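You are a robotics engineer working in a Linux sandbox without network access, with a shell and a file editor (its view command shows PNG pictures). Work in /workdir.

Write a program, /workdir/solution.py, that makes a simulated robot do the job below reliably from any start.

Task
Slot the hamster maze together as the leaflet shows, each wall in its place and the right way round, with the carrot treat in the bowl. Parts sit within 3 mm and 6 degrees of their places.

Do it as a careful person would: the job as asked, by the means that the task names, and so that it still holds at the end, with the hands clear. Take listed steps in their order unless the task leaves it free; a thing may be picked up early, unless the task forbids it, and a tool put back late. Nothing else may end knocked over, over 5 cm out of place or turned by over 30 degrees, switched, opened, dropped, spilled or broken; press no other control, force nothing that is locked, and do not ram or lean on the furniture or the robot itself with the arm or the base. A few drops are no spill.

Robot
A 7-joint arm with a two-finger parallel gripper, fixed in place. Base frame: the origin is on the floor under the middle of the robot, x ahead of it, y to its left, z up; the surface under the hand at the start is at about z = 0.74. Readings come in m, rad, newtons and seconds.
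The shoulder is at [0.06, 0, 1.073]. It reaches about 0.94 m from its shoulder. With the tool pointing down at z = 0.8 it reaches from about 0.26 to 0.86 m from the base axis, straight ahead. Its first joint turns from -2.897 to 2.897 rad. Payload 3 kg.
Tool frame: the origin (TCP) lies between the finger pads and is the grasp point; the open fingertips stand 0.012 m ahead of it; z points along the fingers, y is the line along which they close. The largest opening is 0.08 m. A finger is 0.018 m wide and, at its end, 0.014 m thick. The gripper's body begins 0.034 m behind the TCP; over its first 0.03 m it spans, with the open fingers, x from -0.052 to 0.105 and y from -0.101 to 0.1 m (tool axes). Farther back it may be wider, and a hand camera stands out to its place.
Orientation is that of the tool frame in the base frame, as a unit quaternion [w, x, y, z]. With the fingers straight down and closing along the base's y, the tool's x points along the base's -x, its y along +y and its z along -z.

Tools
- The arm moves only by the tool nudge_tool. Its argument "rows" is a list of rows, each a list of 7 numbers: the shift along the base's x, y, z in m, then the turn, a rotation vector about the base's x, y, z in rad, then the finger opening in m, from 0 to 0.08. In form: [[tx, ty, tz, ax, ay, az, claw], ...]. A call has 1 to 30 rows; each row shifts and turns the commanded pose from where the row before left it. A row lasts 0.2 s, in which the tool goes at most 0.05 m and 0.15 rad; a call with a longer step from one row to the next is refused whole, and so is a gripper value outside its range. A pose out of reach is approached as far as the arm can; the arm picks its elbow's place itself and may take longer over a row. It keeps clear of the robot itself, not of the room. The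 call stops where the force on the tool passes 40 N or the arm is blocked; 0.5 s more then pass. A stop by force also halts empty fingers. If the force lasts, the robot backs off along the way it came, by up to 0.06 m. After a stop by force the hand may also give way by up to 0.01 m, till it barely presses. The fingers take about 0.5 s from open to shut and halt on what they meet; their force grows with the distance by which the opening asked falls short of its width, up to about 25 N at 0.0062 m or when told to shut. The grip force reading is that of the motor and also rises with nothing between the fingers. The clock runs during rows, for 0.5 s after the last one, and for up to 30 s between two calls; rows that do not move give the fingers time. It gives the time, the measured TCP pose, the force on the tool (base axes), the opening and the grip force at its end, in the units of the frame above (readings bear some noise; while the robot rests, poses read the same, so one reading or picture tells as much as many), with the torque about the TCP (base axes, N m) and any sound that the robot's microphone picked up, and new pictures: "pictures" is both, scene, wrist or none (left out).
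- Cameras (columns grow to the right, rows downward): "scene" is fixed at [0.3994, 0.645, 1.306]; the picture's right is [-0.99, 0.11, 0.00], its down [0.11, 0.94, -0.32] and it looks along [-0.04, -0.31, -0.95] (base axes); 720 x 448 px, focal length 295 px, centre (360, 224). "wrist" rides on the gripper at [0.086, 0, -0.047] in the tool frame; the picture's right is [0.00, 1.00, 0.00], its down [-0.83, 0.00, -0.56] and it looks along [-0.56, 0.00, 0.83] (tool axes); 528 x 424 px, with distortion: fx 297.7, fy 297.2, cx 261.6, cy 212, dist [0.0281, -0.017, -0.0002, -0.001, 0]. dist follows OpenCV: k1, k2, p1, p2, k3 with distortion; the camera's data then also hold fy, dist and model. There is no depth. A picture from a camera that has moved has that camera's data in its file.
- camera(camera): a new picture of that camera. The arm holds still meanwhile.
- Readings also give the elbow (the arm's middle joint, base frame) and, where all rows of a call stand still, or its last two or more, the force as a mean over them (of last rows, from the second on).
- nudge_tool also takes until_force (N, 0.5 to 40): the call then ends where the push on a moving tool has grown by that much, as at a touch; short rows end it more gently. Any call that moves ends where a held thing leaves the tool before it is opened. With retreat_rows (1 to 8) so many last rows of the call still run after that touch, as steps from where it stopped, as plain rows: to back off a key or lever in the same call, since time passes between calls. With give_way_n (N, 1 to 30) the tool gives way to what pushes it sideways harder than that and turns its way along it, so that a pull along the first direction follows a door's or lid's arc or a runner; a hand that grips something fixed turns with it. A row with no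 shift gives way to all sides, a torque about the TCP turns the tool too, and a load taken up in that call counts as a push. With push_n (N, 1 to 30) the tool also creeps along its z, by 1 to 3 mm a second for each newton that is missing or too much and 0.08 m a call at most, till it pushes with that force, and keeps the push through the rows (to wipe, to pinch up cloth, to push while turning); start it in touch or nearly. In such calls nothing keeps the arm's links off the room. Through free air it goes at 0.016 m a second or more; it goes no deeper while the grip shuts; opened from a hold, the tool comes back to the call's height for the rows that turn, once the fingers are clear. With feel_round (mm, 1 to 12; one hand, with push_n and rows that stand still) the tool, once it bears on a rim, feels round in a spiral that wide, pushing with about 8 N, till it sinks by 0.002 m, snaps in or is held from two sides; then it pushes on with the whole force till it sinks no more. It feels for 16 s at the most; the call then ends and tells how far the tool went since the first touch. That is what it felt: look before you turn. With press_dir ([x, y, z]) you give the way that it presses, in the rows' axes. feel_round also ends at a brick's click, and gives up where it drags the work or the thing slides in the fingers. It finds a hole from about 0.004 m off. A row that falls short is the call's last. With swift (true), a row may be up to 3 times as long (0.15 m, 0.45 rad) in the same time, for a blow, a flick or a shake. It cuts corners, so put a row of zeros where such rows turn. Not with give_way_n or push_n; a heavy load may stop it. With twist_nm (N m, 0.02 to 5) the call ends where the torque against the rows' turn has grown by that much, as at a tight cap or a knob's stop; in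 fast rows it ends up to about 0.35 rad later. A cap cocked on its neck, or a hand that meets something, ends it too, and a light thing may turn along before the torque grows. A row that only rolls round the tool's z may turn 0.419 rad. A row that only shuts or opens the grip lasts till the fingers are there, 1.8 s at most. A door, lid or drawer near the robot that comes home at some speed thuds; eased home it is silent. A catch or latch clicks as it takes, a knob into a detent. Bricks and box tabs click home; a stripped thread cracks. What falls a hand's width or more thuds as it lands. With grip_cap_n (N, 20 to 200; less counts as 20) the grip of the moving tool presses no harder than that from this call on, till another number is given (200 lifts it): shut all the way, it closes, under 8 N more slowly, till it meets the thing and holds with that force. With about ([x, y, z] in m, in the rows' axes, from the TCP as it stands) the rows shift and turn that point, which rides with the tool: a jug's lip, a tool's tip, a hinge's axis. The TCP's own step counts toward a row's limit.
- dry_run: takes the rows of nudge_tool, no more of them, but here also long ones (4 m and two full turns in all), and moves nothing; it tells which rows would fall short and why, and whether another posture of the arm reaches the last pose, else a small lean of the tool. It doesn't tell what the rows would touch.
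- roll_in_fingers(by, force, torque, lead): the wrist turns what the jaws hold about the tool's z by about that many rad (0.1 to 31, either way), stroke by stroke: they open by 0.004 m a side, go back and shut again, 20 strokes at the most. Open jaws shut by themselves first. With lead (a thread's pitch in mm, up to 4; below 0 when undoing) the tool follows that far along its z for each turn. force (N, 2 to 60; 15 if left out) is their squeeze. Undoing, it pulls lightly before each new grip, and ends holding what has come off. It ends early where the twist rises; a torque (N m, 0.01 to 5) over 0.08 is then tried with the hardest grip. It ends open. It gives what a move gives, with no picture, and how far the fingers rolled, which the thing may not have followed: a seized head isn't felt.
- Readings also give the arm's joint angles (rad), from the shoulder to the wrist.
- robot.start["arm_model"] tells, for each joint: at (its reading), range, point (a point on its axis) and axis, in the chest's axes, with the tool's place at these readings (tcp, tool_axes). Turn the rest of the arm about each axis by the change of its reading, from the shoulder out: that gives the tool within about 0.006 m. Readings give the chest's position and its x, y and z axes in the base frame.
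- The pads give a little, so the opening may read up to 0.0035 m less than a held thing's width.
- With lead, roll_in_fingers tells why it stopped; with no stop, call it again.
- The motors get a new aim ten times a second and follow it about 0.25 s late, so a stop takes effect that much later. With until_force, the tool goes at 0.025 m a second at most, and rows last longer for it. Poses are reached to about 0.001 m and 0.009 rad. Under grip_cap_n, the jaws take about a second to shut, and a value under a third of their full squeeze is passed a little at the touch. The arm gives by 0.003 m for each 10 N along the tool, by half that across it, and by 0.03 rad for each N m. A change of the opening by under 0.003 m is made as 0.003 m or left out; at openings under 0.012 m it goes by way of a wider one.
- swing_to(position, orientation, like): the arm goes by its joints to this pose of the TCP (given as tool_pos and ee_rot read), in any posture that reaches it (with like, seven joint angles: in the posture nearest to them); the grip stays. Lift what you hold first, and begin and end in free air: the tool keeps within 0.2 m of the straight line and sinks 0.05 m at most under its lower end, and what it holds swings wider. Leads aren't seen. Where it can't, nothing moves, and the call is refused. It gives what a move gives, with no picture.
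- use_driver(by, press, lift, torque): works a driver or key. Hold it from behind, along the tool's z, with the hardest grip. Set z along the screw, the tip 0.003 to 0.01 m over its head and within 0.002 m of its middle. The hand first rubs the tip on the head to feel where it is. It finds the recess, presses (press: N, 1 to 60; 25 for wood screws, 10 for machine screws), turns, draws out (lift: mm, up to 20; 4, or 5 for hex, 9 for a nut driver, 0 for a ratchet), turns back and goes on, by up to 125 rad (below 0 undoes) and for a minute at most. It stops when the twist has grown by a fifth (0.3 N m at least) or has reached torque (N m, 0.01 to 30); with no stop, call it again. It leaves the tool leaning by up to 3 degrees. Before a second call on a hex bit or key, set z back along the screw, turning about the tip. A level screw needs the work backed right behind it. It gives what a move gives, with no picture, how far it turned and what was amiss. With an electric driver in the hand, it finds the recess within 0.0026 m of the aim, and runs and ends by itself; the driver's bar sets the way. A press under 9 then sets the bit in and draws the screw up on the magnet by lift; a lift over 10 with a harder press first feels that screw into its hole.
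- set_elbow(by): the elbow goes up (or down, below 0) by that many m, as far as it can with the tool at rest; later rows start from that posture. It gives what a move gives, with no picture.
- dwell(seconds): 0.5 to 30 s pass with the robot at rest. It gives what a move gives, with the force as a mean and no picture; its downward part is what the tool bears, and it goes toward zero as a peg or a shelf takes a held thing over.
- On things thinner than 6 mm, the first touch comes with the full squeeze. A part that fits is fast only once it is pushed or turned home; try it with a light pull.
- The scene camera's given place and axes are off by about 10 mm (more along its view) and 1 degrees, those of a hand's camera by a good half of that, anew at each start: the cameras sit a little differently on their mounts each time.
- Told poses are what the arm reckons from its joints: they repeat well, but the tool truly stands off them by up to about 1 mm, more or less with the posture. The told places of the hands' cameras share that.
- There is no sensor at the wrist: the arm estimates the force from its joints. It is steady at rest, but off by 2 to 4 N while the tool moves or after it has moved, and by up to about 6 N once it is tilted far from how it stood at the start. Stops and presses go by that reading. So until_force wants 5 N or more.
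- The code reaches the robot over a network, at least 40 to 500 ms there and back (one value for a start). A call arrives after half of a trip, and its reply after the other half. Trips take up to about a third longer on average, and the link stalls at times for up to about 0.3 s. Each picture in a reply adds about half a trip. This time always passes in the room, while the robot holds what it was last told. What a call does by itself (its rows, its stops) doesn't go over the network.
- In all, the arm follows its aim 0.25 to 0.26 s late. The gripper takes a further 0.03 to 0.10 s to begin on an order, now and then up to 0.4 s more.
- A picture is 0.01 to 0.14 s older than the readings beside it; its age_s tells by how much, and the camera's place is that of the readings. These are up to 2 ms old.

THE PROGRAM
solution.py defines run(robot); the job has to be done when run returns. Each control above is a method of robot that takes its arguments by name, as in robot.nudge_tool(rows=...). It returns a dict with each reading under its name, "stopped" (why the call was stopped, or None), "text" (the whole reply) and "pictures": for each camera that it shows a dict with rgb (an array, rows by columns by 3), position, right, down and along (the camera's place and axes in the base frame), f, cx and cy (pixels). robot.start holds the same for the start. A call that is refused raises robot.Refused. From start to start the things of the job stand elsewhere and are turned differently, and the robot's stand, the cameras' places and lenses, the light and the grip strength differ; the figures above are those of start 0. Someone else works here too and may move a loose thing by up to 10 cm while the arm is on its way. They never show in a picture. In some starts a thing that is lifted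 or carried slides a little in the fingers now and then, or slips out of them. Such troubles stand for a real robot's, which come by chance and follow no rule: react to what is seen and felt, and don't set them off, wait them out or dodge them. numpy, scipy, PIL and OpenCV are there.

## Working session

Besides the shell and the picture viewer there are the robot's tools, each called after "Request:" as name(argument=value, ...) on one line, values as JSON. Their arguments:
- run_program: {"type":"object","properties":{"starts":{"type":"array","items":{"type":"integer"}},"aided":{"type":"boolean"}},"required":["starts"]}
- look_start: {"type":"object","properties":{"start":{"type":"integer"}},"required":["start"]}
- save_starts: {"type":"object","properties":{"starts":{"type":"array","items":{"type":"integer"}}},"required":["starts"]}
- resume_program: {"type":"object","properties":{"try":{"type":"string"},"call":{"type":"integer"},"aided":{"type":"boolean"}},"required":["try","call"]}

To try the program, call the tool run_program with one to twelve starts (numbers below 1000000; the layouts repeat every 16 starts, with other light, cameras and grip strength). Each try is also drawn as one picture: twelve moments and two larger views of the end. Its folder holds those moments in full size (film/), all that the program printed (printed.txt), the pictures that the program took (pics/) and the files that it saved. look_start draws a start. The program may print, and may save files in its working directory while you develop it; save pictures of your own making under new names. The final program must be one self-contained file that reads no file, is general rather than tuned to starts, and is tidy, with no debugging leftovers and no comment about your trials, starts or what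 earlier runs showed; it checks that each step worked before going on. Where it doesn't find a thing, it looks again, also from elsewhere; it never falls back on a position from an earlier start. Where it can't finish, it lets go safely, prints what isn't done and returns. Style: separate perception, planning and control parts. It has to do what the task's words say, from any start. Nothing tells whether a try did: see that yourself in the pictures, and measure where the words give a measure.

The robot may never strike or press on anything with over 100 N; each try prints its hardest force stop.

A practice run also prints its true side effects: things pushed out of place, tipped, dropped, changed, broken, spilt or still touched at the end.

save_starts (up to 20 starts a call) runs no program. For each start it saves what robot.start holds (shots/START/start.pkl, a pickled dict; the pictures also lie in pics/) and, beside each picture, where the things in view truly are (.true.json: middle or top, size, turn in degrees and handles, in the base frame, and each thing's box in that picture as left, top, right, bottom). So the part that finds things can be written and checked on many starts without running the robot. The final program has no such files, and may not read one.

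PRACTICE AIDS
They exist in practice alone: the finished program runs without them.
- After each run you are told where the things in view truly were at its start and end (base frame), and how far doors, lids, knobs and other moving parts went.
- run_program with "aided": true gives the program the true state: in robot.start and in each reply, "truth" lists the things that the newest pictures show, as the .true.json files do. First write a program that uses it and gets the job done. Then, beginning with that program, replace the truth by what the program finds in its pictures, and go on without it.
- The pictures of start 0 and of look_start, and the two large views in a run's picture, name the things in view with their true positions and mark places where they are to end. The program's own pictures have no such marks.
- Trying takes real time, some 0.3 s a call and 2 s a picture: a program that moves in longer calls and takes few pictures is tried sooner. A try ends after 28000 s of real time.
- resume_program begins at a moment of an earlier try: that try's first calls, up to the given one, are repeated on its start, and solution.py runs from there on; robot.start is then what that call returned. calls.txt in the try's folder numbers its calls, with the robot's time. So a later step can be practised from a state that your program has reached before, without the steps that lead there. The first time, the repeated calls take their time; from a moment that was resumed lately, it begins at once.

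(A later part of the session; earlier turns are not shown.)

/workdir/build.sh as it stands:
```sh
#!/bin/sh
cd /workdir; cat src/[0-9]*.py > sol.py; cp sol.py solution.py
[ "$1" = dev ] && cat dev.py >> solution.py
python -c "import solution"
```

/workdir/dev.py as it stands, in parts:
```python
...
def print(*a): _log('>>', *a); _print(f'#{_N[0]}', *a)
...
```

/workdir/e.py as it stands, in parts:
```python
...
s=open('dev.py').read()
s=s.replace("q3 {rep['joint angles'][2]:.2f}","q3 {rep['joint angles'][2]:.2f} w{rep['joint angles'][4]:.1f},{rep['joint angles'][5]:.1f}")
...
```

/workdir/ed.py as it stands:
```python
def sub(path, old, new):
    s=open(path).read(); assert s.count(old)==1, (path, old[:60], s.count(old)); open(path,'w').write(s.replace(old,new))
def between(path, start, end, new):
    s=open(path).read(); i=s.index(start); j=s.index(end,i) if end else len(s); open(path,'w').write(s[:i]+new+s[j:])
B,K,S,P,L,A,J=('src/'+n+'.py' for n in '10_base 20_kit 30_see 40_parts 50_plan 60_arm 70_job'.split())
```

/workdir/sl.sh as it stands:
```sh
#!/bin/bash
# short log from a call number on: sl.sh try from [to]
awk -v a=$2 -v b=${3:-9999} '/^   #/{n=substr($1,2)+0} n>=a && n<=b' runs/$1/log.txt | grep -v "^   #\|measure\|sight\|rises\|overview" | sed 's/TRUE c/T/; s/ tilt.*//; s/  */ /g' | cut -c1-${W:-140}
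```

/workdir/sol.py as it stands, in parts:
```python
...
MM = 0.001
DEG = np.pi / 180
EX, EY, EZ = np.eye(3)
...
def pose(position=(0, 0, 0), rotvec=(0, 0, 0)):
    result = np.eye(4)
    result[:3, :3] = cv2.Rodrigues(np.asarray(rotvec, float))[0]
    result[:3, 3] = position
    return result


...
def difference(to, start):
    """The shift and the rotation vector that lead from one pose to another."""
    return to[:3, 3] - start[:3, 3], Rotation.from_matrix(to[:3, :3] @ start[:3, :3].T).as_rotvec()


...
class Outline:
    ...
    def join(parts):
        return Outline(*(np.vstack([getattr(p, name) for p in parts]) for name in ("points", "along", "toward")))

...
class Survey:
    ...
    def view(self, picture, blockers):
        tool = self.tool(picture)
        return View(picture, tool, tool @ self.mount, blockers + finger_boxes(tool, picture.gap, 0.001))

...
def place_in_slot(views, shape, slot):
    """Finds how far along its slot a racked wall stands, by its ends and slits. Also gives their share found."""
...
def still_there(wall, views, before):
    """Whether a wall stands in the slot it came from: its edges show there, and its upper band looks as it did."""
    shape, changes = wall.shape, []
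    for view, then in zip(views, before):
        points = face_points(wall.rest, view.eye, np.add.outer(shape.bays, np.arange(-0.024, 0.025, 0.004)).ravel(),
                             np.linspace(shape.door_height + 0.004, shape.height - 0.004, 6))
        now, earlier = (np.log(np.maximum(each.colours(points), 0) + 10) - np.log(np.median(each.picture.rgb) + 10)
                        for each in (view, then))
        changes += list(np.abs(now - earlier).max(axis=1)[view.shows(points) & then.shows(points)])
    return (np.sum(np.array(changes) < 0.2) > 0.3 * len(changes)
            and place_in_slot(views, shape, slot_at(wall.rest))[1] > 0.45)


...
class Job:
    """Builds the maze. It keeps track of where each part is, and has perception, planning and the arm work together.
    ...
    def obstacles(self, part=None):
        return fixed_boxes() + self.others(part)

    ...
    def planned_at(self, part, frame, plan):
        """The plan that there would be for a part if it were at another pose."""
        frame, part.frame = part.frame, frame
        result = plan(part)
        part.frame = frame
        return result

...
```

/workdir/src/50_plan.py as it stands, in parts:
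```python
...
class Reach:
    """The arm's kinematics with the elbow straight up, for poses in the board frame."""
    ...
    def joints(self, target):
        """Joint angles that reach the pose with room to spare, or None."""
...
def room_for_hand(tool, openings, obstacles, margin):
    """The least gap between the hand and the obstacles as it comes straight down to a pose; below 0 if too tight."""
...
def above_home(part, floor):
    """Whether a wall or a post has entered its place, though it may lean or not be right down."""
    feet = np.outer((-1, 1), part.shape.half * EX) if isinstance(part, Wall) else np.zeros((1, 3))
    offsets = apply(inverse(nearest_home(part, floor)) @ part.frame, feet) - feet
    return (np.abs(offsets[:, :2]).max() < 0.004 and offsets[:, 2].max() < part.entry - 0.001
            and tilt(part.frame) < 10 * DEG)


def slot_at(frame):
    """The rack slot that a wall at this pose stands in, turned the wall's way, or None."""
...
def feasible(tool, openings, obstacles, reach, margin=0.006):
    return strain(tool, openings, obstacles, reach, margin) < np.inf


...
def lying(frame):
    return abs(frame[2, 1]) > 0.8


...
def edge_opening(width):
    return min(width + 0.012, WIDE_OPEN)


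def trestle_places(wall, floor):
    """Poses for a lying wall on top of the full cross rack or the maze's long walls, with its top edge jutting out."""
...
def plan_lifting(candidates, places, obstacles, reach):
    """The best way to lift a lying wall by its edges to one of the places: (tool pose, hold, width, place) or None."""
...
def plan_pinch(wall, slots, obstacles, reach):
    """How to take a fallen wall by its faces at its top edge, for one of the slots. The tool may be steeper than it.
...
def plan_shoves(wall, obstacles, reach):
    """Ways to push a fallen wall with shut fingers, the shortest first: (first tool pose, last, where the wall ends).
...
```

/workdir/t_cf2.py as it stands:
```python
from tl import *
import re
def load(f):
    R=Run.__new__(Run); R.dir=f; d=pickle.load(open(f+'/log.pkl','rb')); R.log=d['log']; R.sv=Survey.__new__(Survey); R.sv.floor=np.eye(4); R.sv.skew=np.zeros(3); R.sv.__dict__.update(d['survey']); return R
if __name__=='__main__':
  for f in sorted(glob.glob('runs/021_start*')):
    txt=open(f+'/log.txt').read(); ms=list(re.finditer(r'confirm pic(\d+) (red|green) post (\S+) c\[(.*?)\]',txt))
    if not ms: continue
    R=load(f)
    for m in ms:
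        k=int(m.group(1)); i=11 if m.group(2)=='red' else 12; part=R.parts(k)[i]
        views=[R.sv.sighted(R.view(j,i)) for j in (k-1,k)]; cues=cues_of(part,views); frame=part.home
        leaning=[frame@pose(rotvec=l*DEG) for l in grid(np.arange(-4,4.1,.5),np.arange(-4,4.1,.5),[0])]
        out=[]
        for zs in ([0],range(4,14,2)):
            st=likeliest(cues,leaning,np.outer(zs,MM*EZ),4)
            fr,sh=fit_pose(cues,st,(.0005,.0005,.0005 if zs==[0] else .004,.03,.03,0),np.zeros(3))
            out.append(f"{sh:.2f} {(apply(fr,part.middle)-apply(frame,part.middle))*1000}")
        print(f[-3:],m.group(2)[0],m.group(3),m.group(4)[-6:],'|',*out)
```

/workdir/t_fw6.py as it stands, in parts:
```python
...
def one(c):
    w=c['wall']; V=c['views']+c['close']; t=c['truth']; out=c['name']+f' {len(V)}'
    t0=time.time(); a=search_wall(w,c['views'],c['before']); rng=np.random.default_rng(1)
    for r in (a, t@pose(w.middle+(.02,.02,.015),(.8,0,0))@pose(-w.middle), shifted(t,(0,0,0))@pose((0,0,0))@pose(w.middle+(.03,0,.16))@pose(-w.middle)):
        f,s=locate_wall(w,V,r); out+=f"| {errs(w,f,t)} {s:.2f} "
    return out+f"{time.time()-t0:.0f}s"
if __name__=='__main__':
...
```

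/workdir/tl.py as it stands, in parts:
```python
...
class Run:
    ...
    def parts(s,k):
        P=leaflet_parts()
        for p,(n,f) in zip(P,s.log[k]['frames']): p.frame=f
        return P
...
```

View /workdir/v/a.png

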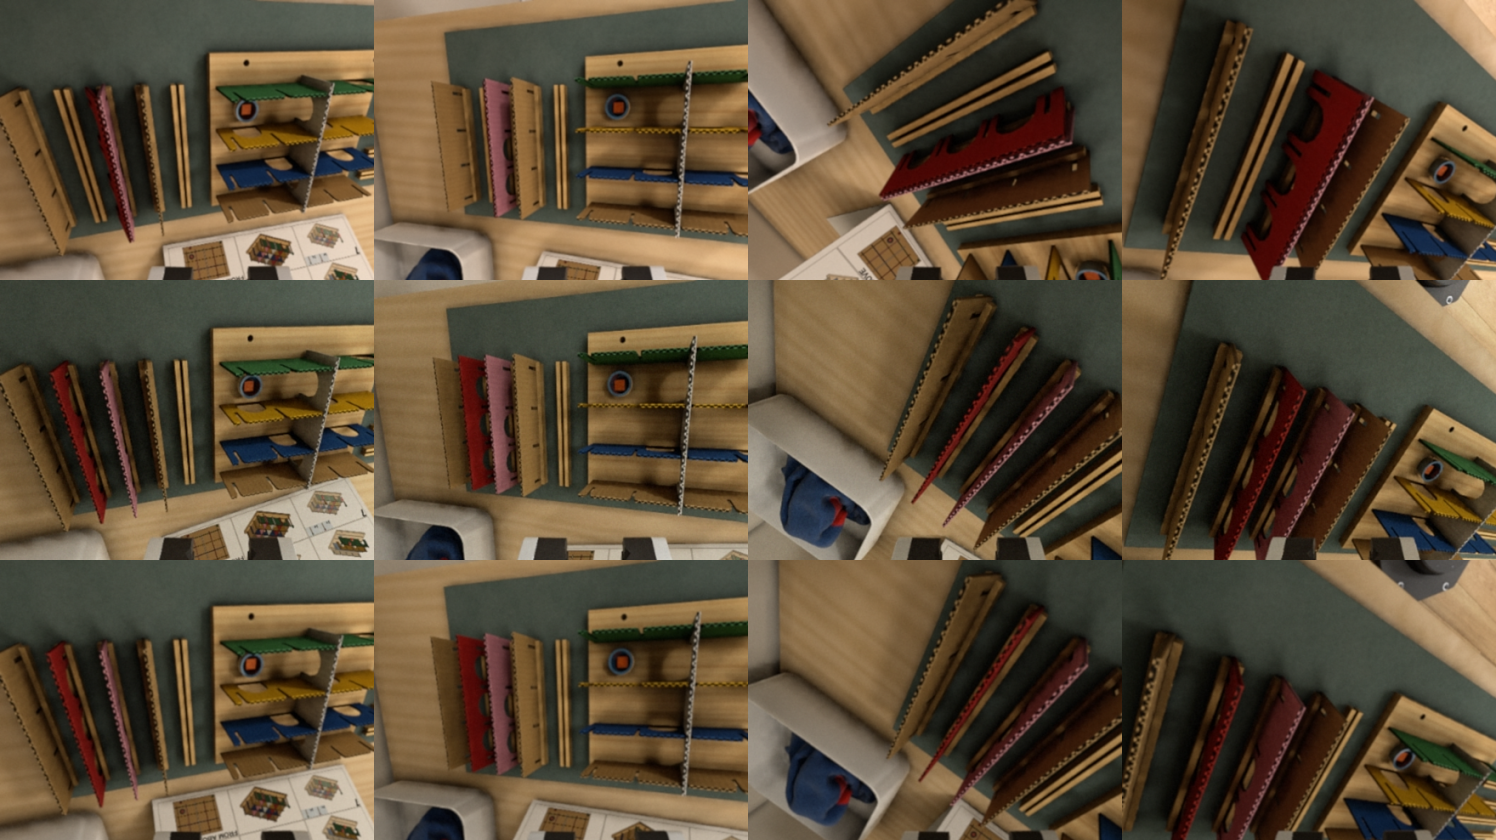

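```bash
cd /workdir; grep -A4 "^ shove" runs/055_start14/log.txt | grep "^ shove\|TOUCH" | cut -c1-200 | tail -10;  grep -n "RUN_UP\|^HAND_POINTS" -A0 src/*.py | head -5; sed -n '/^HAND_POINTS/,/^def slot_at/p' src/50_plan.py | head -150
```

```text
 shove c[296.5  12.3  26.2] yaw 89.7 roll -40.6 pitch 0.3 to c[296.7  48.3  26.2] yaw 89.7 roll -40.6 pitch 0.3 tool [ 299.1 -110.7   32.3] [-178.4    0.4   23.5]
   #350 nudge t703 at[ 299.7 -110.4   36.8] off[  0.4 -41.7   4.5] [ 0.1 -0.   0.2] F[ 0.8 -0.4  0.2] gap 0.0 q3 0.54 w-0.3,1.0 TOUCH
 shove c[296.4  12.2  26.5] yaw -90.2 roll 40.7 pitch -0.2 to c[296.5  48.2  26.5] yaw -90.2 roll 40.7 pitch -0.2 tool [ 299.  -110.8   32.5] [-178.4    0.3   23.5]
   #361 nudge t744 at[ 300.1 -104.2   33.4] off[  0.9 -35.4   0.9] [-0.2  0.  -0. ] F[0.9 1.1 1. ] gap 0.0 q3 0.58 w-0.4,1.1 TOUCH
 shove c[298.9  12.8  27.2] yaw -90.5 roll 37.3 pitch -0.6 to c[299.2  48.8  27.2] yaw -90.5 roll 37.3 pitch -0.6 tool [ 301.  -110.2   33.8] [-178.4    0.8   23.5]
   #377 nudge t831 at[ 300.4 -103.9   33.8] off[ -1.  -35.7  -0.1] [ 0.2 -0.1  0.1] F[ 1.6 -0.4  1.2] gap 0.0 q3 0.30 w-0.1,1.0 TOUCH
 shove c[300.   14.1  26.6] yaw -90.4 roll 36.0 pitch -0.2 to c[300.3  50.1  26.6] yaw -90.4 roll 36.0 pitch -0.2 tool [ 302.4 -109.    32.5] [-178.4    0.6   23.5]
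   #392 nudge t920 at[ 301.9 -103.3   32.4] off[ -0.8 -36.3  -0.1] [-0.1  0.  -0.2] F[ 0.3 -0.4  1.1] gap 0.0 q3 0.43 w-0.2,1.0 TOUCH
 shove c[300.2  15.2  27.2] yaw -90.2 roll 34.9 pitch -0.2 to c[300.4  51.2  27.2] yaw -90.2 roll 34.9 pitch -0.2 tool [ 287.8 -107.7   50.7] [180.   -0.3   0. ]
   #408 nudge t1009 at[ 287.6 -101.    50.8] off[ -0.4 -35.3   0. ] [ 0.1  0.7 -0.2] F[-0.6  0.4  1.8] gap 0.0 q3 0.47 w-0.5,0.8 TOUCH
src/50_plan.py:118:HAND_POINTS = np.vstack([box_points(Box.between(low, high), 0.008) for low, high in (
--
src/50_plan.py:125:STEEPEST_LEAN, RUN_UP = 68 * DEG, 0.006
--
src/50_plan.py:439:            first = shifted(tool, -RUN_UP * way)
HAND_POINTS = np.vstack([box_points(Box.between(low, high), 0.008) for low, high in (
    ((-0.020, -0.101, -0.110), (0.020, 0.101, -0.034)),
    ((-0.052, -0.030, -0.110), (0.035, 0.030, -0.044)),
    ((0.065, -0.022, -0.110), (0.125, 0.022, -0.058)),
    ((0.082, -0.008, -0.058), (0.090, 0.008, -0.046)),
    ((-0.050, -0.050, -0.200), (0.050, 0.050, -0.110)))])
LEAFLET_ROOM = Box.between((-0.25, 0.225, -0.1), (0.35, 0.5, 0.26))
STEEPEST_LEAN, RUN_UP = 68 * DEG, 0.006


@cache
def finger_points(opening):
    return np.vstack([box_points(box, 0.004) for box in finger_boxes(np.eye(4), opening)])


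def room_for_hand(tool, openings, obstacles, margin):
    """The least gap between the hand and the obstacles as it comes straight down to a pose; below 0 if too tight."""
    fingers = np.vstack([finger_points(opening) for opening in openings])
    points = apply(tool, np.vstack([HAND_POINTS, fingers]))
    margins = np.repeat([margin, 0.0015], [len(HAND_POINTS), len(fingers)])
    near, room = [box for box in obstacles + [LEAFLET_ROOM] if box.distance(tool[:3, 3]) < 0.25], np.inf
    for (rise, step), box in product(((0.0, 17), (0.0, 1), (0.02, 1), (0.04, 1), (0.07, 1)), near):
        room = min(room, np.min(box.distance(points[::step] + rise * EZ) - margins[::step]))
        if room < 0:
            break
    return room


def travel_heights(way, opening, load, obstacles):
    """How high the TCP has to be along a way for the hand and its load (boxes in the tool frame) to clear all."""
    cell, corner = 0.004, np.array([-0.9, -0.9])
    skyline = np.full((450, 450), TABLE_Z, np.float32)
    for corners in sorted((box_points(box, np.inf) for box in obstacles), key=lambda corners: corners[:, 2].max()):
        hull = cv2.convexHull(np.int32((corners[:, :2] - corner) / cell))
        cv2.fillConvexPoly(skyline, hull, float(corners[:, 2].max()))
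    skyline = ndimage.maximum_filter(skyline, 9)
    points = np.vstack([HAND_POINTS] + [box_points(box, 0.015) for box in finger_boxes(np.eye(4), opening)]
                       + [box_points(box, 0.015) for box in load])
    heights = []
    for tool in way:
        x, y, z = apply(tool, points).T
        rows, columns = np.clip(np.int32(([y, x] - corner[:, None]) / cell), 0, len(skyline) - 1)
        heights.append(np.max(skyline[rows, columns] - z) + tool[2, 3] + 0.015)
    return np.array(heights)


def clears(wall, hold):
    """Whether the hand's body and camera keep clear of the wall that it holds."""
    return wall_box(wall.shape, np.eye(4)).distance(apply(hold, HAND_POINTS)).min() > 0.008


def holds(part):
    """Ways to hold a part, as (cost, the tool's pose in the part's frame)."""
    found = []
    if isinstance(part, Wall):
        for yaw, along, lean, depth in product((90, -90), (0, 5, -5, 10, -10, 30, -30, 40, -40, 50, -50, 60, -60),
                                               (0, 10, 20, 30), (20, 11)):
            hold = tool_down((along * MM, 0, part.shape.height - depth * MM), yaw * DEG, lean * DEG)
            if clears(part, hold):
                found.append((abs(along) / 30 + lean / 8 + (20 - depth) / 8, hold))
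    elif isinstance(part, Post):
        found += [(0, tool_down(POST_NECK_Z * EZ, yaw * DEG)) for yaw in range(0, 360, 15)]
        leans = np.array([0, 20, -20, 45, -45, 55, -55, 65, -65, 88, -88])
        for yaw, lean, back in product(range(0, 360, 30), leans, (0, 8.5, 10)):
            if lean or not back:
                grip = (0, -np.sign(lean) * back * MM, POST_HEAD_Z - 0.004 * (abs(lean) < 30))
                hold = pose(rotvec=yaw * DEG * EZ) @ tool_down(grip, 0, lean * DEG)
                found.append((2 + abs(lean) / 60 + back / 10, hold))
    else:
        bowl = isinstance(part, Bowl)
        fingertip = BOWL_HEIGHT - 0.0125 if bowl else CARROT_SIDE / 2 - 0.007
        yaws = ([(yaw, 0) for yaw in range(0, 360, 15)] if bowl else
                [(yaw + skew, abs(skew) / 15) for yaw in range(0, 360, 90) for skew in (0, 7, -7, 18, -18)])
        for lean in np.array([0, 15, -15, 23, -23, 32, -32, 45, -45]) * DEG:
            z = fingertip + 0.012 * np.cos(lean) + 0.009 * abs(np.sin(lean))
            for yaw, cost in yaws:
                hold = pose(rotvec=yaw * DEG * EZ) @ tool_down((0, -0.008 * np.sin(lean), z), 0, lean)
                found.append((cost + abs(lean) / (25 * DEG), hold))
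    return found


def homes(part, floor):
    """The poses in which a part is at home."""
    if isinstance(part, Wall):
        turns = (0, 180) if part.symmetric else (0,)
    else:
        turns = range(0, 360, 90 if isinstance(part, Carrot) else 15)
    return [floor @ part.home @ pose(rotvec=turn * DEG * EZ) for turn in turns]


def nearest_home(part, floor):
    return min(homes(part, floor), key=lambda home: np.linalg.norm(difference(home, part.frame)[1]))


def at_home(part, floor):
    home = nearest_home(part, floor)
    shift = apply(part.frame, part.middle) - apply(home, part.middle)
    if isinstance(part, Wall):
        return above_home(part, floor) and shift[2] < 0.0022 and abs(part.frame[2, 0]) < DEG
    return np.linalg.norm(shift) < 0.002 and tilt(part.frame) < 5 * DEG


def above_home(part, floor):
    """Whether a wall or a post has entered its place, though it may lean or not be right down."""
    feet = np.outer((-1, 1), part.shape.half * EX) if isinstance(part, Wall) else np.zeros((1, 3))
    offsets = apply(inverse(nearest_home(part, floor)) @ part.frame, feet) - feet
    return (np.abs(offsets[:, :2]).max() < 0.004 and offsets[:, 2].max() < part.entry - 0.001
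            and tilt(part.frame) < 10 * DEG)


def slot_at(frame):
```

```bash
cd /workdir; W=120; ./sl.sh 055_start2 364 380; echo; ./sl.sh 055_start5 320 360; echo; ./sl.sh 055_start9 396 415; echo;  ./sl.sh 055_start11 373 | grep -v "^ locate"; echo; ./sl.sh 055_start12 115 260 | grep -v "^ locate"
```

```text
>> brown cross wall: LET GO at [209.8 12.9 174.5]
 search pic120 c[217. 12.5 12.3] yaw 90.7 roll 19.9 pitch -2.5
 locate pic122 0.74 c[219.6 13.1 18.8] yaw -90.0 roll -15.2 pitch -0.0
 found pic122 c[219.6 13.1 18.8] yaw -90.0 roll -15.2 pitch -0.0 T[219.5 13.2 17.9] yaw 0
>> brown cross wall: the brown cross wall can't be reached

>> brown cross wall: LET GO at [366.5 -45.9 130.1]
 search pic109 c[320.2 8.9 23.3] yaw 89.8 roll 113.7 pitch -0.1
 locate pic111 0.80 c[329.6 14.1 0.6] yaw -90.3 roll 90.5 pitch -0.1
 found pic111 c[329.6 14.1 0.6] yaw -90.3 roll 90.5 pitch -0.1 T[328.7 14.6 -0.9] yaw 79
 trestle [349. -85.8 9.2] [-162. 0.5 -0.1] hold[99.7 9.2 15. ] width 11
>> brown cross wall: the brown cross wall is not in the fingers
 search pic114 c[319.7 20.5 25.1] yaw 89.9 roll 114.4 pitch 0.8
 locate pic116 0.81 c[329.8 31.4 0.5] yaw -89.7 roll 90.3 pitch -0.1
 found pic116 c[329.8 31.4 0.5] yaw -89.7 roll 90.3 pitch -0.1 T[329.3 32.3 -0.9] yaw 80
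 shove c[329.8 31.4 0.5] yaw -89.7 roll 90.3 pitch -0.1 to c[329.5 91.4 0. ] yaw -89.7 roll 90.0 pitch -0.0 tool [340.9 -91.5 6.7] [180. 0.4
 locate pic120 0.84 c[328.1 89.5 -0. ] yaw 91.6 roll -90.5 pitch -0.1
>> brown cross wall: the brown cross wall can't be reached

>> yellow long wall: LET GO at [-302.7 113.2 163.9]
 search pic133 c[-303.5 156.1 -9. ] yaw -5.9 roll -99.1 pitch -1.3
 locate pic135 0.82 c[-303.1 159.3 -10. ] yaw -5.4 roll -104.6 pitch -1.1
 found pic135 c[-303.1 159.3 -10. ] yaw -5.4 roll -104.6 pitch -1.1 T[-303.5 159. -10.7] yaw -6
>> yellow long wall: the yellow long wall can't be reached

>> brown cross wall: LET GO at [228.7 9.4 133.8]
 search pic120 c[254.5 3.4 37.2] yaw 90.1 roll 139.5 pitch -0.4
 found pic124 c[247.1 15.1 22.1] yaw -90.1 roll -43.3 pitch -0.4 T[252. 14.5 24. ] yaw -0
 shove c[247.1 15.1 22.1] yaw -90.1 roll -43.3 pitch -0.4 to c[247.1 39.1 22.1] yaw -90.1 roll -43.3 pitch -0.4 tool [ 243.9 -107.9 28.4] [1
 shove c[251.2 16.1 24. ] yaw -90.0 roll -39.8 pitch 0.1 to c[251.2 28.1 24. ] yaw -90.0 roll -39.8 pitch 0.1 tool [ 248.1 -106.9 29.4] [178
 shove c[249.1 19.8 25.6] yaw -90.0 roll -34.9 pitch 0.1 to c[249.1 31.8 25.6] yaw -90.0 roll -34.9 pitch 0.1 tool [ 261.1 -103.2 48.7] [180
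 shove c[248. 20.1 26.3] yaw 90.0 roll 32.7 pitch -0.0 to c[248. 32.1 26.3] yaw 90.0 roll 32.7 pitch -0.0 tool [ 259.3 -102.9 49.9] [180. 0.
 shove c[247. 20.2 26.8] yaw 90.0 roll 30.9 pitch -0.0 to c[247. 32.2 26.8] yaw 90.0 roll 30.9 pitch -0.0 tool [ 257.9 -102.8 50.8] [180. 0.
 shove c[244. 20.3 28.2] yaw -90.0 roll -24.7 pitch -0.1 to c[244. 32.3 28.2] yaw -90.0 roll -24.7 pitch -0.1 tool [248.5 -97.7 43.9] [ 127.
 shove c[243.3 20.5 28.4] yaw -90.0 roll -23.5 pitch -0.0 to c[243.3 32.5 28.4] yaw -90.0 roll -23.5 pitch -0.0 tool [243.4 -97.5 34.4] [ 12
 shove c[243.7 20.7 28.3] yaw 90.1 roll 24.1 pitch 0.0 to c[243.6 32.7 28.3] yaw 90.1 roll 24.1 pitch 0.0 tool [248.1 -97.3 43.9] [ 127.3 -1
 shove c[241.1 20.8 29.2] yaw -89.9 roll -19.4 pitch -0.1 to c[241.1 32.8 29.2] yaw -89.9 roll -19.4 pitch -0.1 tool [241.3 -97.2 35.3] [ 12
 pinch c[229.4 21.3 31.8] yaw -90.0 roll 0.6 pitch -0.0 T[230.1 22.2 19. ] yaw -0
 rack
 in slot pic170 [320. 16.9 -16. ] 0.54
 take c[320. 16.9 19. ] yaw -90.0 roll 0.0 pitch -0.0 hold [ 0. 0. 50.] lean -0 T[320.6 18. 19. ] yaw -0
 confirm pic177 brown cross wall 0.55 c[119.9 12.4 35. ] yaw -90.0 roll 0.4 pitch 0.0 T[121.2 12.4 35. ] yaw -0
>> Not in place: brown cross wall, pink cross wall, red post, green post.

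>> brown long wall: LET GO at [-300.5 59.2 142.6]
 in slot pic44 [-273.8 61. -16. ] 0.14
 search pic44 c[-295.1 102.6 54. ] yaw -0.4 roll -169.4 pitch 0.2
 found pic46 c[-300.4 84.8 29.5] yaw 180.0 roll 37.5 pitch -0.0 T[-300.3 84.8 28.6] yaw 0
 shove c[-300.4 84.8 29.5] yaw 180.0 roll 37.5 pitch -0.0 to c[-288.4 84.8 29.5] yaw 180.0 roll 37.5 pitch -0.0 tool [-453.4 81.8 35.2] [-11
 shove c[-298. 83.4 30.8] yaw 180.0 roll 34.8 pitch -0.0 to c[-286. 83.4 30.8] yaw 180.0 roll 34.8 pitch -0.0 tool [-451. 80.4 36.4] [-119.2
 shove c[-297.1 82.1 31.7] yaw -0.0 roll -32.3 pitch -0.0 to c[-285.1 82.1 31.7] yaw -0.0 roll -32.3 pitch -0.0 tool [-450.1 79. 37.3] [-119
 shove c[-296.5 80.6 32.6] yaw -0.1 roll -29.6 pitch 0.0 to c[-284.5 80.6 32.6] yaw -0.1 roll -29.6 pitch 0.0 tool [-449.5 77.6 38.3] [-119.
 shove c[-295.7 78.9 33.5] yaw -0.0 roll -26.7 pitch -0.0 to c[-283.7 78.9 33.5] yaw -0.0 roll -26.7 pitch -0.0 tool [-443.7 84.5 50.4] [180
 shove c[-295.4 75.3 35. ] yaw -0.0 roll -20.7 pitch 0.0 to c[-283.4 75.3 35. ] yaw -0.0 roll -20.7 pitch 0.0 tool [-443.4 79.6 52.6] [180. 
 pinch c[-294.5 61.3 36.9] yaw 180.0 roll -0.3 pitch -0.0 T[-294.7 60.7 24.6] yaw 0
 rack
 in slot pic82 [-303.4 61. -16. ] 0.67
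 take c[-303.4 61. 25. ] yaw 0.0 roll 0.0 pitch -0.0 hold [ 0. 0. 62.] lean -0 T[-303.1 60.7 24.6] yaw 180
>> brown long wall: it slipped out of the fingers
 search pic85 c[-302.6 29.9 39.2] yaw -0.1 roll -146.4 pitch -0.0
 found pic87 c[-305.2 37.1 30.1] yaw 180.0 roll -37.2 pitch 0.1 T[-305.3 37.4 28.6] yaw 180
>> brown long wall: the brown long wall can't be reached
```

```bash
cd /workdir; python - <<'E'
from ed import *
sub(P,'''    return (np.sum(np.array(changes) < 0.2) > 0.3 * len(changes)
            and place_in_slot(views, shape, slot_at(wall.rest))[1] > 0.45)
''','''    share, earlier_share = (place_in_slot(each, shape, slot_at(wall.rest))[1] for each in (views, before))
    return np.sum(np.array(changes) < 0.2) > 0.3 * len(changes) and share > 0.65 * earlier_share
''')
sub(P,'"""Whether a wall stands in the slot it came from: its edges show there, and its upper band looks as it did."""','"""Whether a wall stands in the slot it came from: its edges and its upper band show there as they did before."""')
E
./build.sh dev; cat > t_rs.py <<'E'
from t_cf2 import *
import warnings; warnings.simplefilter('ignore')
def job_at(run,k,name,frame=None):
    f=f'runs/{run}'; R=load(f); d=pickle.load(open(f+'/log.pkl','rb')); job=Job.__new__(Job)
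    job.parts=R.parts(k); R.view(k); job.survey=R.sv; job.reach=Reach(d['start']); job.reach.board=R.sv.board
    i=[j for j,p in enumerate(job.parts) if p.name==name]
    i=[j for j in i if job.parts[j].frame is None or (slot_at(job.parts[j].frame) is None and not above_home(job.parts[j],R.sv.floor))][0]
    w=job.parts[i]
    if frame is not None: w.frame=frame
    return job,w,R
def P(w,x,y,z,yaw,roll,pitch=0): return pose(np.array([x,y,z])*MM,yaw*DEG*EZ)@pose(rotvec=pitch*DEG*EY)@pose(rotvec=roll*DEG*EX)@pose(-w.middle)
def show(job,w):
    ob=job.obstacles(w); t0=time.time(); sh=plan_shoves(w,ob,job.reach)
    print(' shoves',[(np.round(difference(s[2],w.frame)[0][:2]*1000).astype(int).tolist()) for s in sh])
    print(' pinch',job.plan_pinch(w) is not None,[int(job.planned_at(w,s[2],job.plan_pinch) is not None) for s in sh] if not lying(w.frame) else '')
    if lying(w.frame):
        print(' places',[int(job.planned_at(w,p,job.plan_pinch) is not None) for p in trestle_places(w,job.survey.floor)])
        for h in (edge_holds,slit_holds):
            c=list(h(w,ob)); print(' ',h.__name__,len(c),'reach',sum(job.reach.joints(t) is not None for _,t,_,_ in c),'room',sum(room_for_hand(t,(edge_opening(wd),wd),ob,.002)>=0 for _,t,_,wd in c),'ok',sum(feasible(t,(edge_opening(wd),wd),ob,job.reach,.002) for _,t,_,wd in c),'plan',job.plan_lifting(w,h) is not None,[int(job.planned_at(w,s[2],partial(job.plan_lifting,holds_of=h)) is not None) for s in sh])
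    print(f' {time.time()-t0:.0f}s')
CASES={'2':('055_start2',122,'brown cross wall',(219.6,13.1,18.8,-90,-15.2)),'0':('055_start0',127,'red cross wall',(286.4,19,18,90,-13)),
 '12':('055_start12',87,'brown long wall',(-305.2,37.1,30.1,180,-37.2)),'9':('055_start9',135,'yellow long wall',(-303.1,159.3,-10,-5.4,-104.6,-1.1)),
 '5':('055_start5',111,'brown cross wall',(329.6,14.1,.6,-90.3,90.5)),'5b':('055_start5',116,'brown cross wall',(329.8,31.4,.5,-89.7,90.3)),'203':('054_start203',79,'brown cross wall',(403.5,17.2,-10.7,90,109.8)),'196':('054_start196',109,'brown cross wall',(206.3,19,24,90,-39.9))}
def case(n):
    r,k,name,p=CASES[n]; job,w,R=job_at(r,k,name); w.frame=P(w,*p); return job,w,R
def one(n):
    import io,contextlib
    b=io.StringIO()
    with contextlib.redirect_stdout(b): job,w,R=case(n); print(n); show(job,w)
    return b.getvalue()
if __name__=='__main__':
    from multiprocessing import Pool
    print(''.join(Pool(4).map(one,sys.argv[1:] or list(CASES),1)))
E
OMP_NUM_THREADS=1 python t_rs.py; sed -n '/^class Reach/,/^HAND_POINTS/p' src/50_plan.py
```

```text
2
 shoves []
 pinch False []
 6s
0
 shoves [[0, 12], [0, 24], [0, 36], [0, 48], [0, 60], [0, 72], [0, 84], [0, 96], [0, 108], [0, 120], [0, 132]]
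 pinch False [1, 1, 1, 1, 1, 1, 1, 1, 1, 1, 1]
 11s
12
 shoves []
 pinch False []
 6s
9
 shoves [[12, 0], [24, -2]]
 pinch False 
 places [1]
  edge_holds 30 reach 30 room 0 ok 0 plan False [0, 0]
  slit_holds 504 reach 108 room 7 ok 0 plan False [0, 0]
 21s
5
 shoves [[0, 12], [0, 24], [0, 36], [0, 48], [0, 60], [0, 72]]
 pinch False 
 places [1, 0]
  edge_holds 102 reach 19 room 0 ok 0 plan False [0, 0, 0, 0, 0, 0]
  slit_holds 304 reach 148 room 25 ok 25 plan True [1, 1, 1, 1, 1, 0]
 58s
5b
 shoves [[0, 12], [0, 24], [0, 36], [0, 48], [0, 60]]
 pinch False 
 places [1, 0]
  edge_holds 102 reach 14 room 0 ok 0 plan False [0, 0, 0, 0, 0]
  slit_holds 304 reach 148 room 0 ok 0 plan False [0, 0, 0, 0, 0]
 27s
203
 shoves [[0, 12], [0, 24], [0, 36], [0, 48], [0, 60], [0, 72], [0, 84], [0, 96], [0, 108], [0, 120], [0, 132]]
 pinch False 
 places [1, 1]
  edge_holds 102 reach 18 room 0 ok 0 plan False [0, 0, 0, 0, 0, 0, 0, 0, 0, 0, 0]
  slit_holds 304 reach 148 room 0 ok 0 plan False [0, 0, 0, 0, 0, 0, 0, 0, 0, 0, 0]
 40s
196
 shoves [[0, 12], [0, 24], [0, 36], [0, 48], [0, 60], [0, 72], [0, 84], [0, 96], [0, 108], [0, 120], [0, 132]]
 pinch False [0, 0, 0, 0, 0, 0, 0, 0, 0, 0, 0]
 55s

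class Reach:
    """The arm's kinematics with the elbow straight up, for poses in the board frame."""

    MARGINS = np.array([0.1, 0.1, 0.1, 0.12, 0.2, 0.15, 0.15])
    LEAST_BEND, NEAREST, MIDDLE = 0.7, 0.26, 0.5

    def __init__(self, start):
        model = start["arm_model"]
        self.chest = pose(start["chest position"])
        self.points, self.axes, self.at = (np.array(model[key], float) for key in ("point", "axis", "at"))
        self.axes = unit(self.axes)
        self.tool = pose(model["tcp"], Rotation.from_matrix(np.array(model["tool_axes"]).T).as_rotvec())
        self.low, self.high = np.array(model["range"]).T + [self.MARGINS, -self.MARGINS]
        self.low[3] = self.LEAST_BEND
        self.board = np.eye(4)

    def forward(self, joints):
        """The tool's pose in the chest's frame, and its Jacobian."""
        frame, points, axes = np.eye(4), [], []
        for point, axis, angle in zip(self.points, self.axes, joints - self.at):
            points.append(apply(frame, point))
            axes.append(frame[:3, :3] @ axis)
            step = pose(rotvec=angle * axis)
            step[:3, 3] = point - step[:3, :3] @ point
            frame = frame @ step
        frame = frame @ self.tool
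        return frame, np.hstack([np.cross(axes, frame[:3, 3] - np.array(points)), axes]).T

    def bearing(self, target):
        position = (inverse(self.chest) @ self.board @ target)[:3, 3] - self.points[0]
        return np.arctan2(position[1], position[0])

    def roll(self, target):
        """About where the last joint stands for this pose."""
        closing = (self.board @ target)[:3, 1]
        middle = (self.low[6] + self.high[6]) / 2
        roll = self.bearing(target) + np.arctan2(closing[0], closing[1])
        return (roll - middle + np.pi) % (2 * np.pi) - np.pi + middle

    def joints(self, target):
        """Joint angles that reach the pose with room to spare, or None."""
        goal = inverse(self.chest) @ self.board @ target
        if np.linalg.norm(goal[:2, 3]) < self.NEAREST:
            return None
        joints = np.clip([self.bearing(target), 0.4, 0, 1.8, 0, 0.9, self.roll(target)], self.low, self.high)
        for _ in range(25):
            frame, jacobian = self.forward(joints)
            error = np.concatenate(difference(goal, frame))
            if np.abs(error).max() < 5e-4:
                return joints
            jacobian[:, 2] = 0
            step = jacobian.T @ np.linalg.solve(jacobian @ jacobian.T + 1e-4 * np.eye(6), error)
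            joints = np.clip(joints + step / max(1, np.abs(step).max() / 0.4), self.low, self.high)
        return None

    def easy(self, target):
        """The pose, moved toward the middle of the arm's range as far as needed to be easily reached, or None."""
        shoulder = apply(inverse(self.board) @ self.chest, self.points[0])
        outward = (target[:3, 3] - shoulder) * (1, 1, 0)
        way = unit(outward) * np.sign(self.MIDDLE - np.linalg.norm(outward))
        for distance in np.arange(0, 0.16, 0.015):
            joints = self.joints(shifted(target, distance * way))
            if joints is not None and joints[3] > 1.0:
                return shifted(target, distance * way)
        return None

    def lifted(self, joints, height):
        """The poses through which the shoulder lifts the tool to a height, as the other joints come off their ends."""
        way, ease = [], np.clip(joints, self.low, self.high) - joints
        for turn in np.arange(0.05, 1.0, 0.05):
            tool, _ = self.forward(joints + min(turn / 0.2, 1) * ease - turn * np.eye(7)[1])
            way.append(inverse(self.board) @ self.chest @ tool)
            if way[-1][2, 3] > height:
                break
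        return way

    def route(self, start, goal, step=np.inf):
        """Poses from start to goal, at most about `step` apart, that turn the wrist the way its last joint allows."""
        turn = (self.bearing(goal) - self.roll(goal)) - (self.bearing(start) - self.roll(start))
        shift, rest = difference(goal, turned(start, turn * EZ))
        rest = pose(rotvec=-turn * EZ)[:3, :3] @ rest
        here = start[:3, 3]
        count = 1 + int(max(abs(turn) / 2.0, (np.linalg.norm(shift) + 0.13 * abs(turn)) / step))
        return [shifted(turned(turned(start, k * rest, here), k * turn * EZ, here), k * shift)
                for k in np.arange(1, count + 1) / count]


def box_points(box, spacing):
    axes = [np.linspace(-half, half, max(int(np.ceil(2 * half / spacing)), 1) + 1) for half in box.half]
    points = np.stack(np.meshgrid(*axes), axis=-1).reshape(-1, 3)
    return apply(box.frame, points[np.any(np.abs(points) > box.half - 1e-9, axis=1)])


HAND_POINTS = np.vstack([box_points(Box.between(low, high), 0.008) for low, high in (
```

```bash
cd /workdir; ls; wc -l src/*
```

```text
build.sh
chk.py
d1.py
d2.py
d_one.py
d_pry.py
d_w.py
d_x.py
dc.py
dev.py
dev_drop.py
dev_look.py
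dev_slip.py
dev_wall.py
e.py
ed.py
fg6.pkl
fw.pkl
geo.py
last.py
lg.sh
lint.py
lq.sh
lw.pkl
mkres.py
mont.py
old
old_sol.py
pics
runs
shots
sl.sh
sol.py
solution.py
src
start0
t_all.py
t_b.py
t_bowl.py
t_bowl2.py
t_c.py
t_car.py
t_car2.py
t_cf2.py
t_conf.py
t_fg.py
t_fg2.py
t_fg3.py
t_fg4.py
t_fg5.py
t_fg6.py
t_fg7.py
t_fw.py
t_fw2.py
t_fw3.py
t_fw4.py
t_fw5.py
t_fw6.py
t_gx.py
t_held.py
t_lay.py
t_lean.py
t_lw.py
t_mv.py
t_obj.py
t_ov.py
t_p.py
t_plan.py
t_post.py
t_post2.py
t_post3.py
t_pry.py
t_q6.py
t_rail.py
t_reach.py
t_rs.py
t_sl.py
t_sl2.py
t_slide.py
t_slot.py
t_surv.py
t_tr.py
t_track.py
t_true.py
t_x.py
t_y.py
tl.py
v
xlib.py
xsetup.py
   110 src/10_base.py
   175 src/20_kit.py
   389 src/30_see.py
   558 src/40_parts.py
   524 src/50_plan.py
   105 src/60_arm.py
   687 src/70_job.py
  2548 total
```

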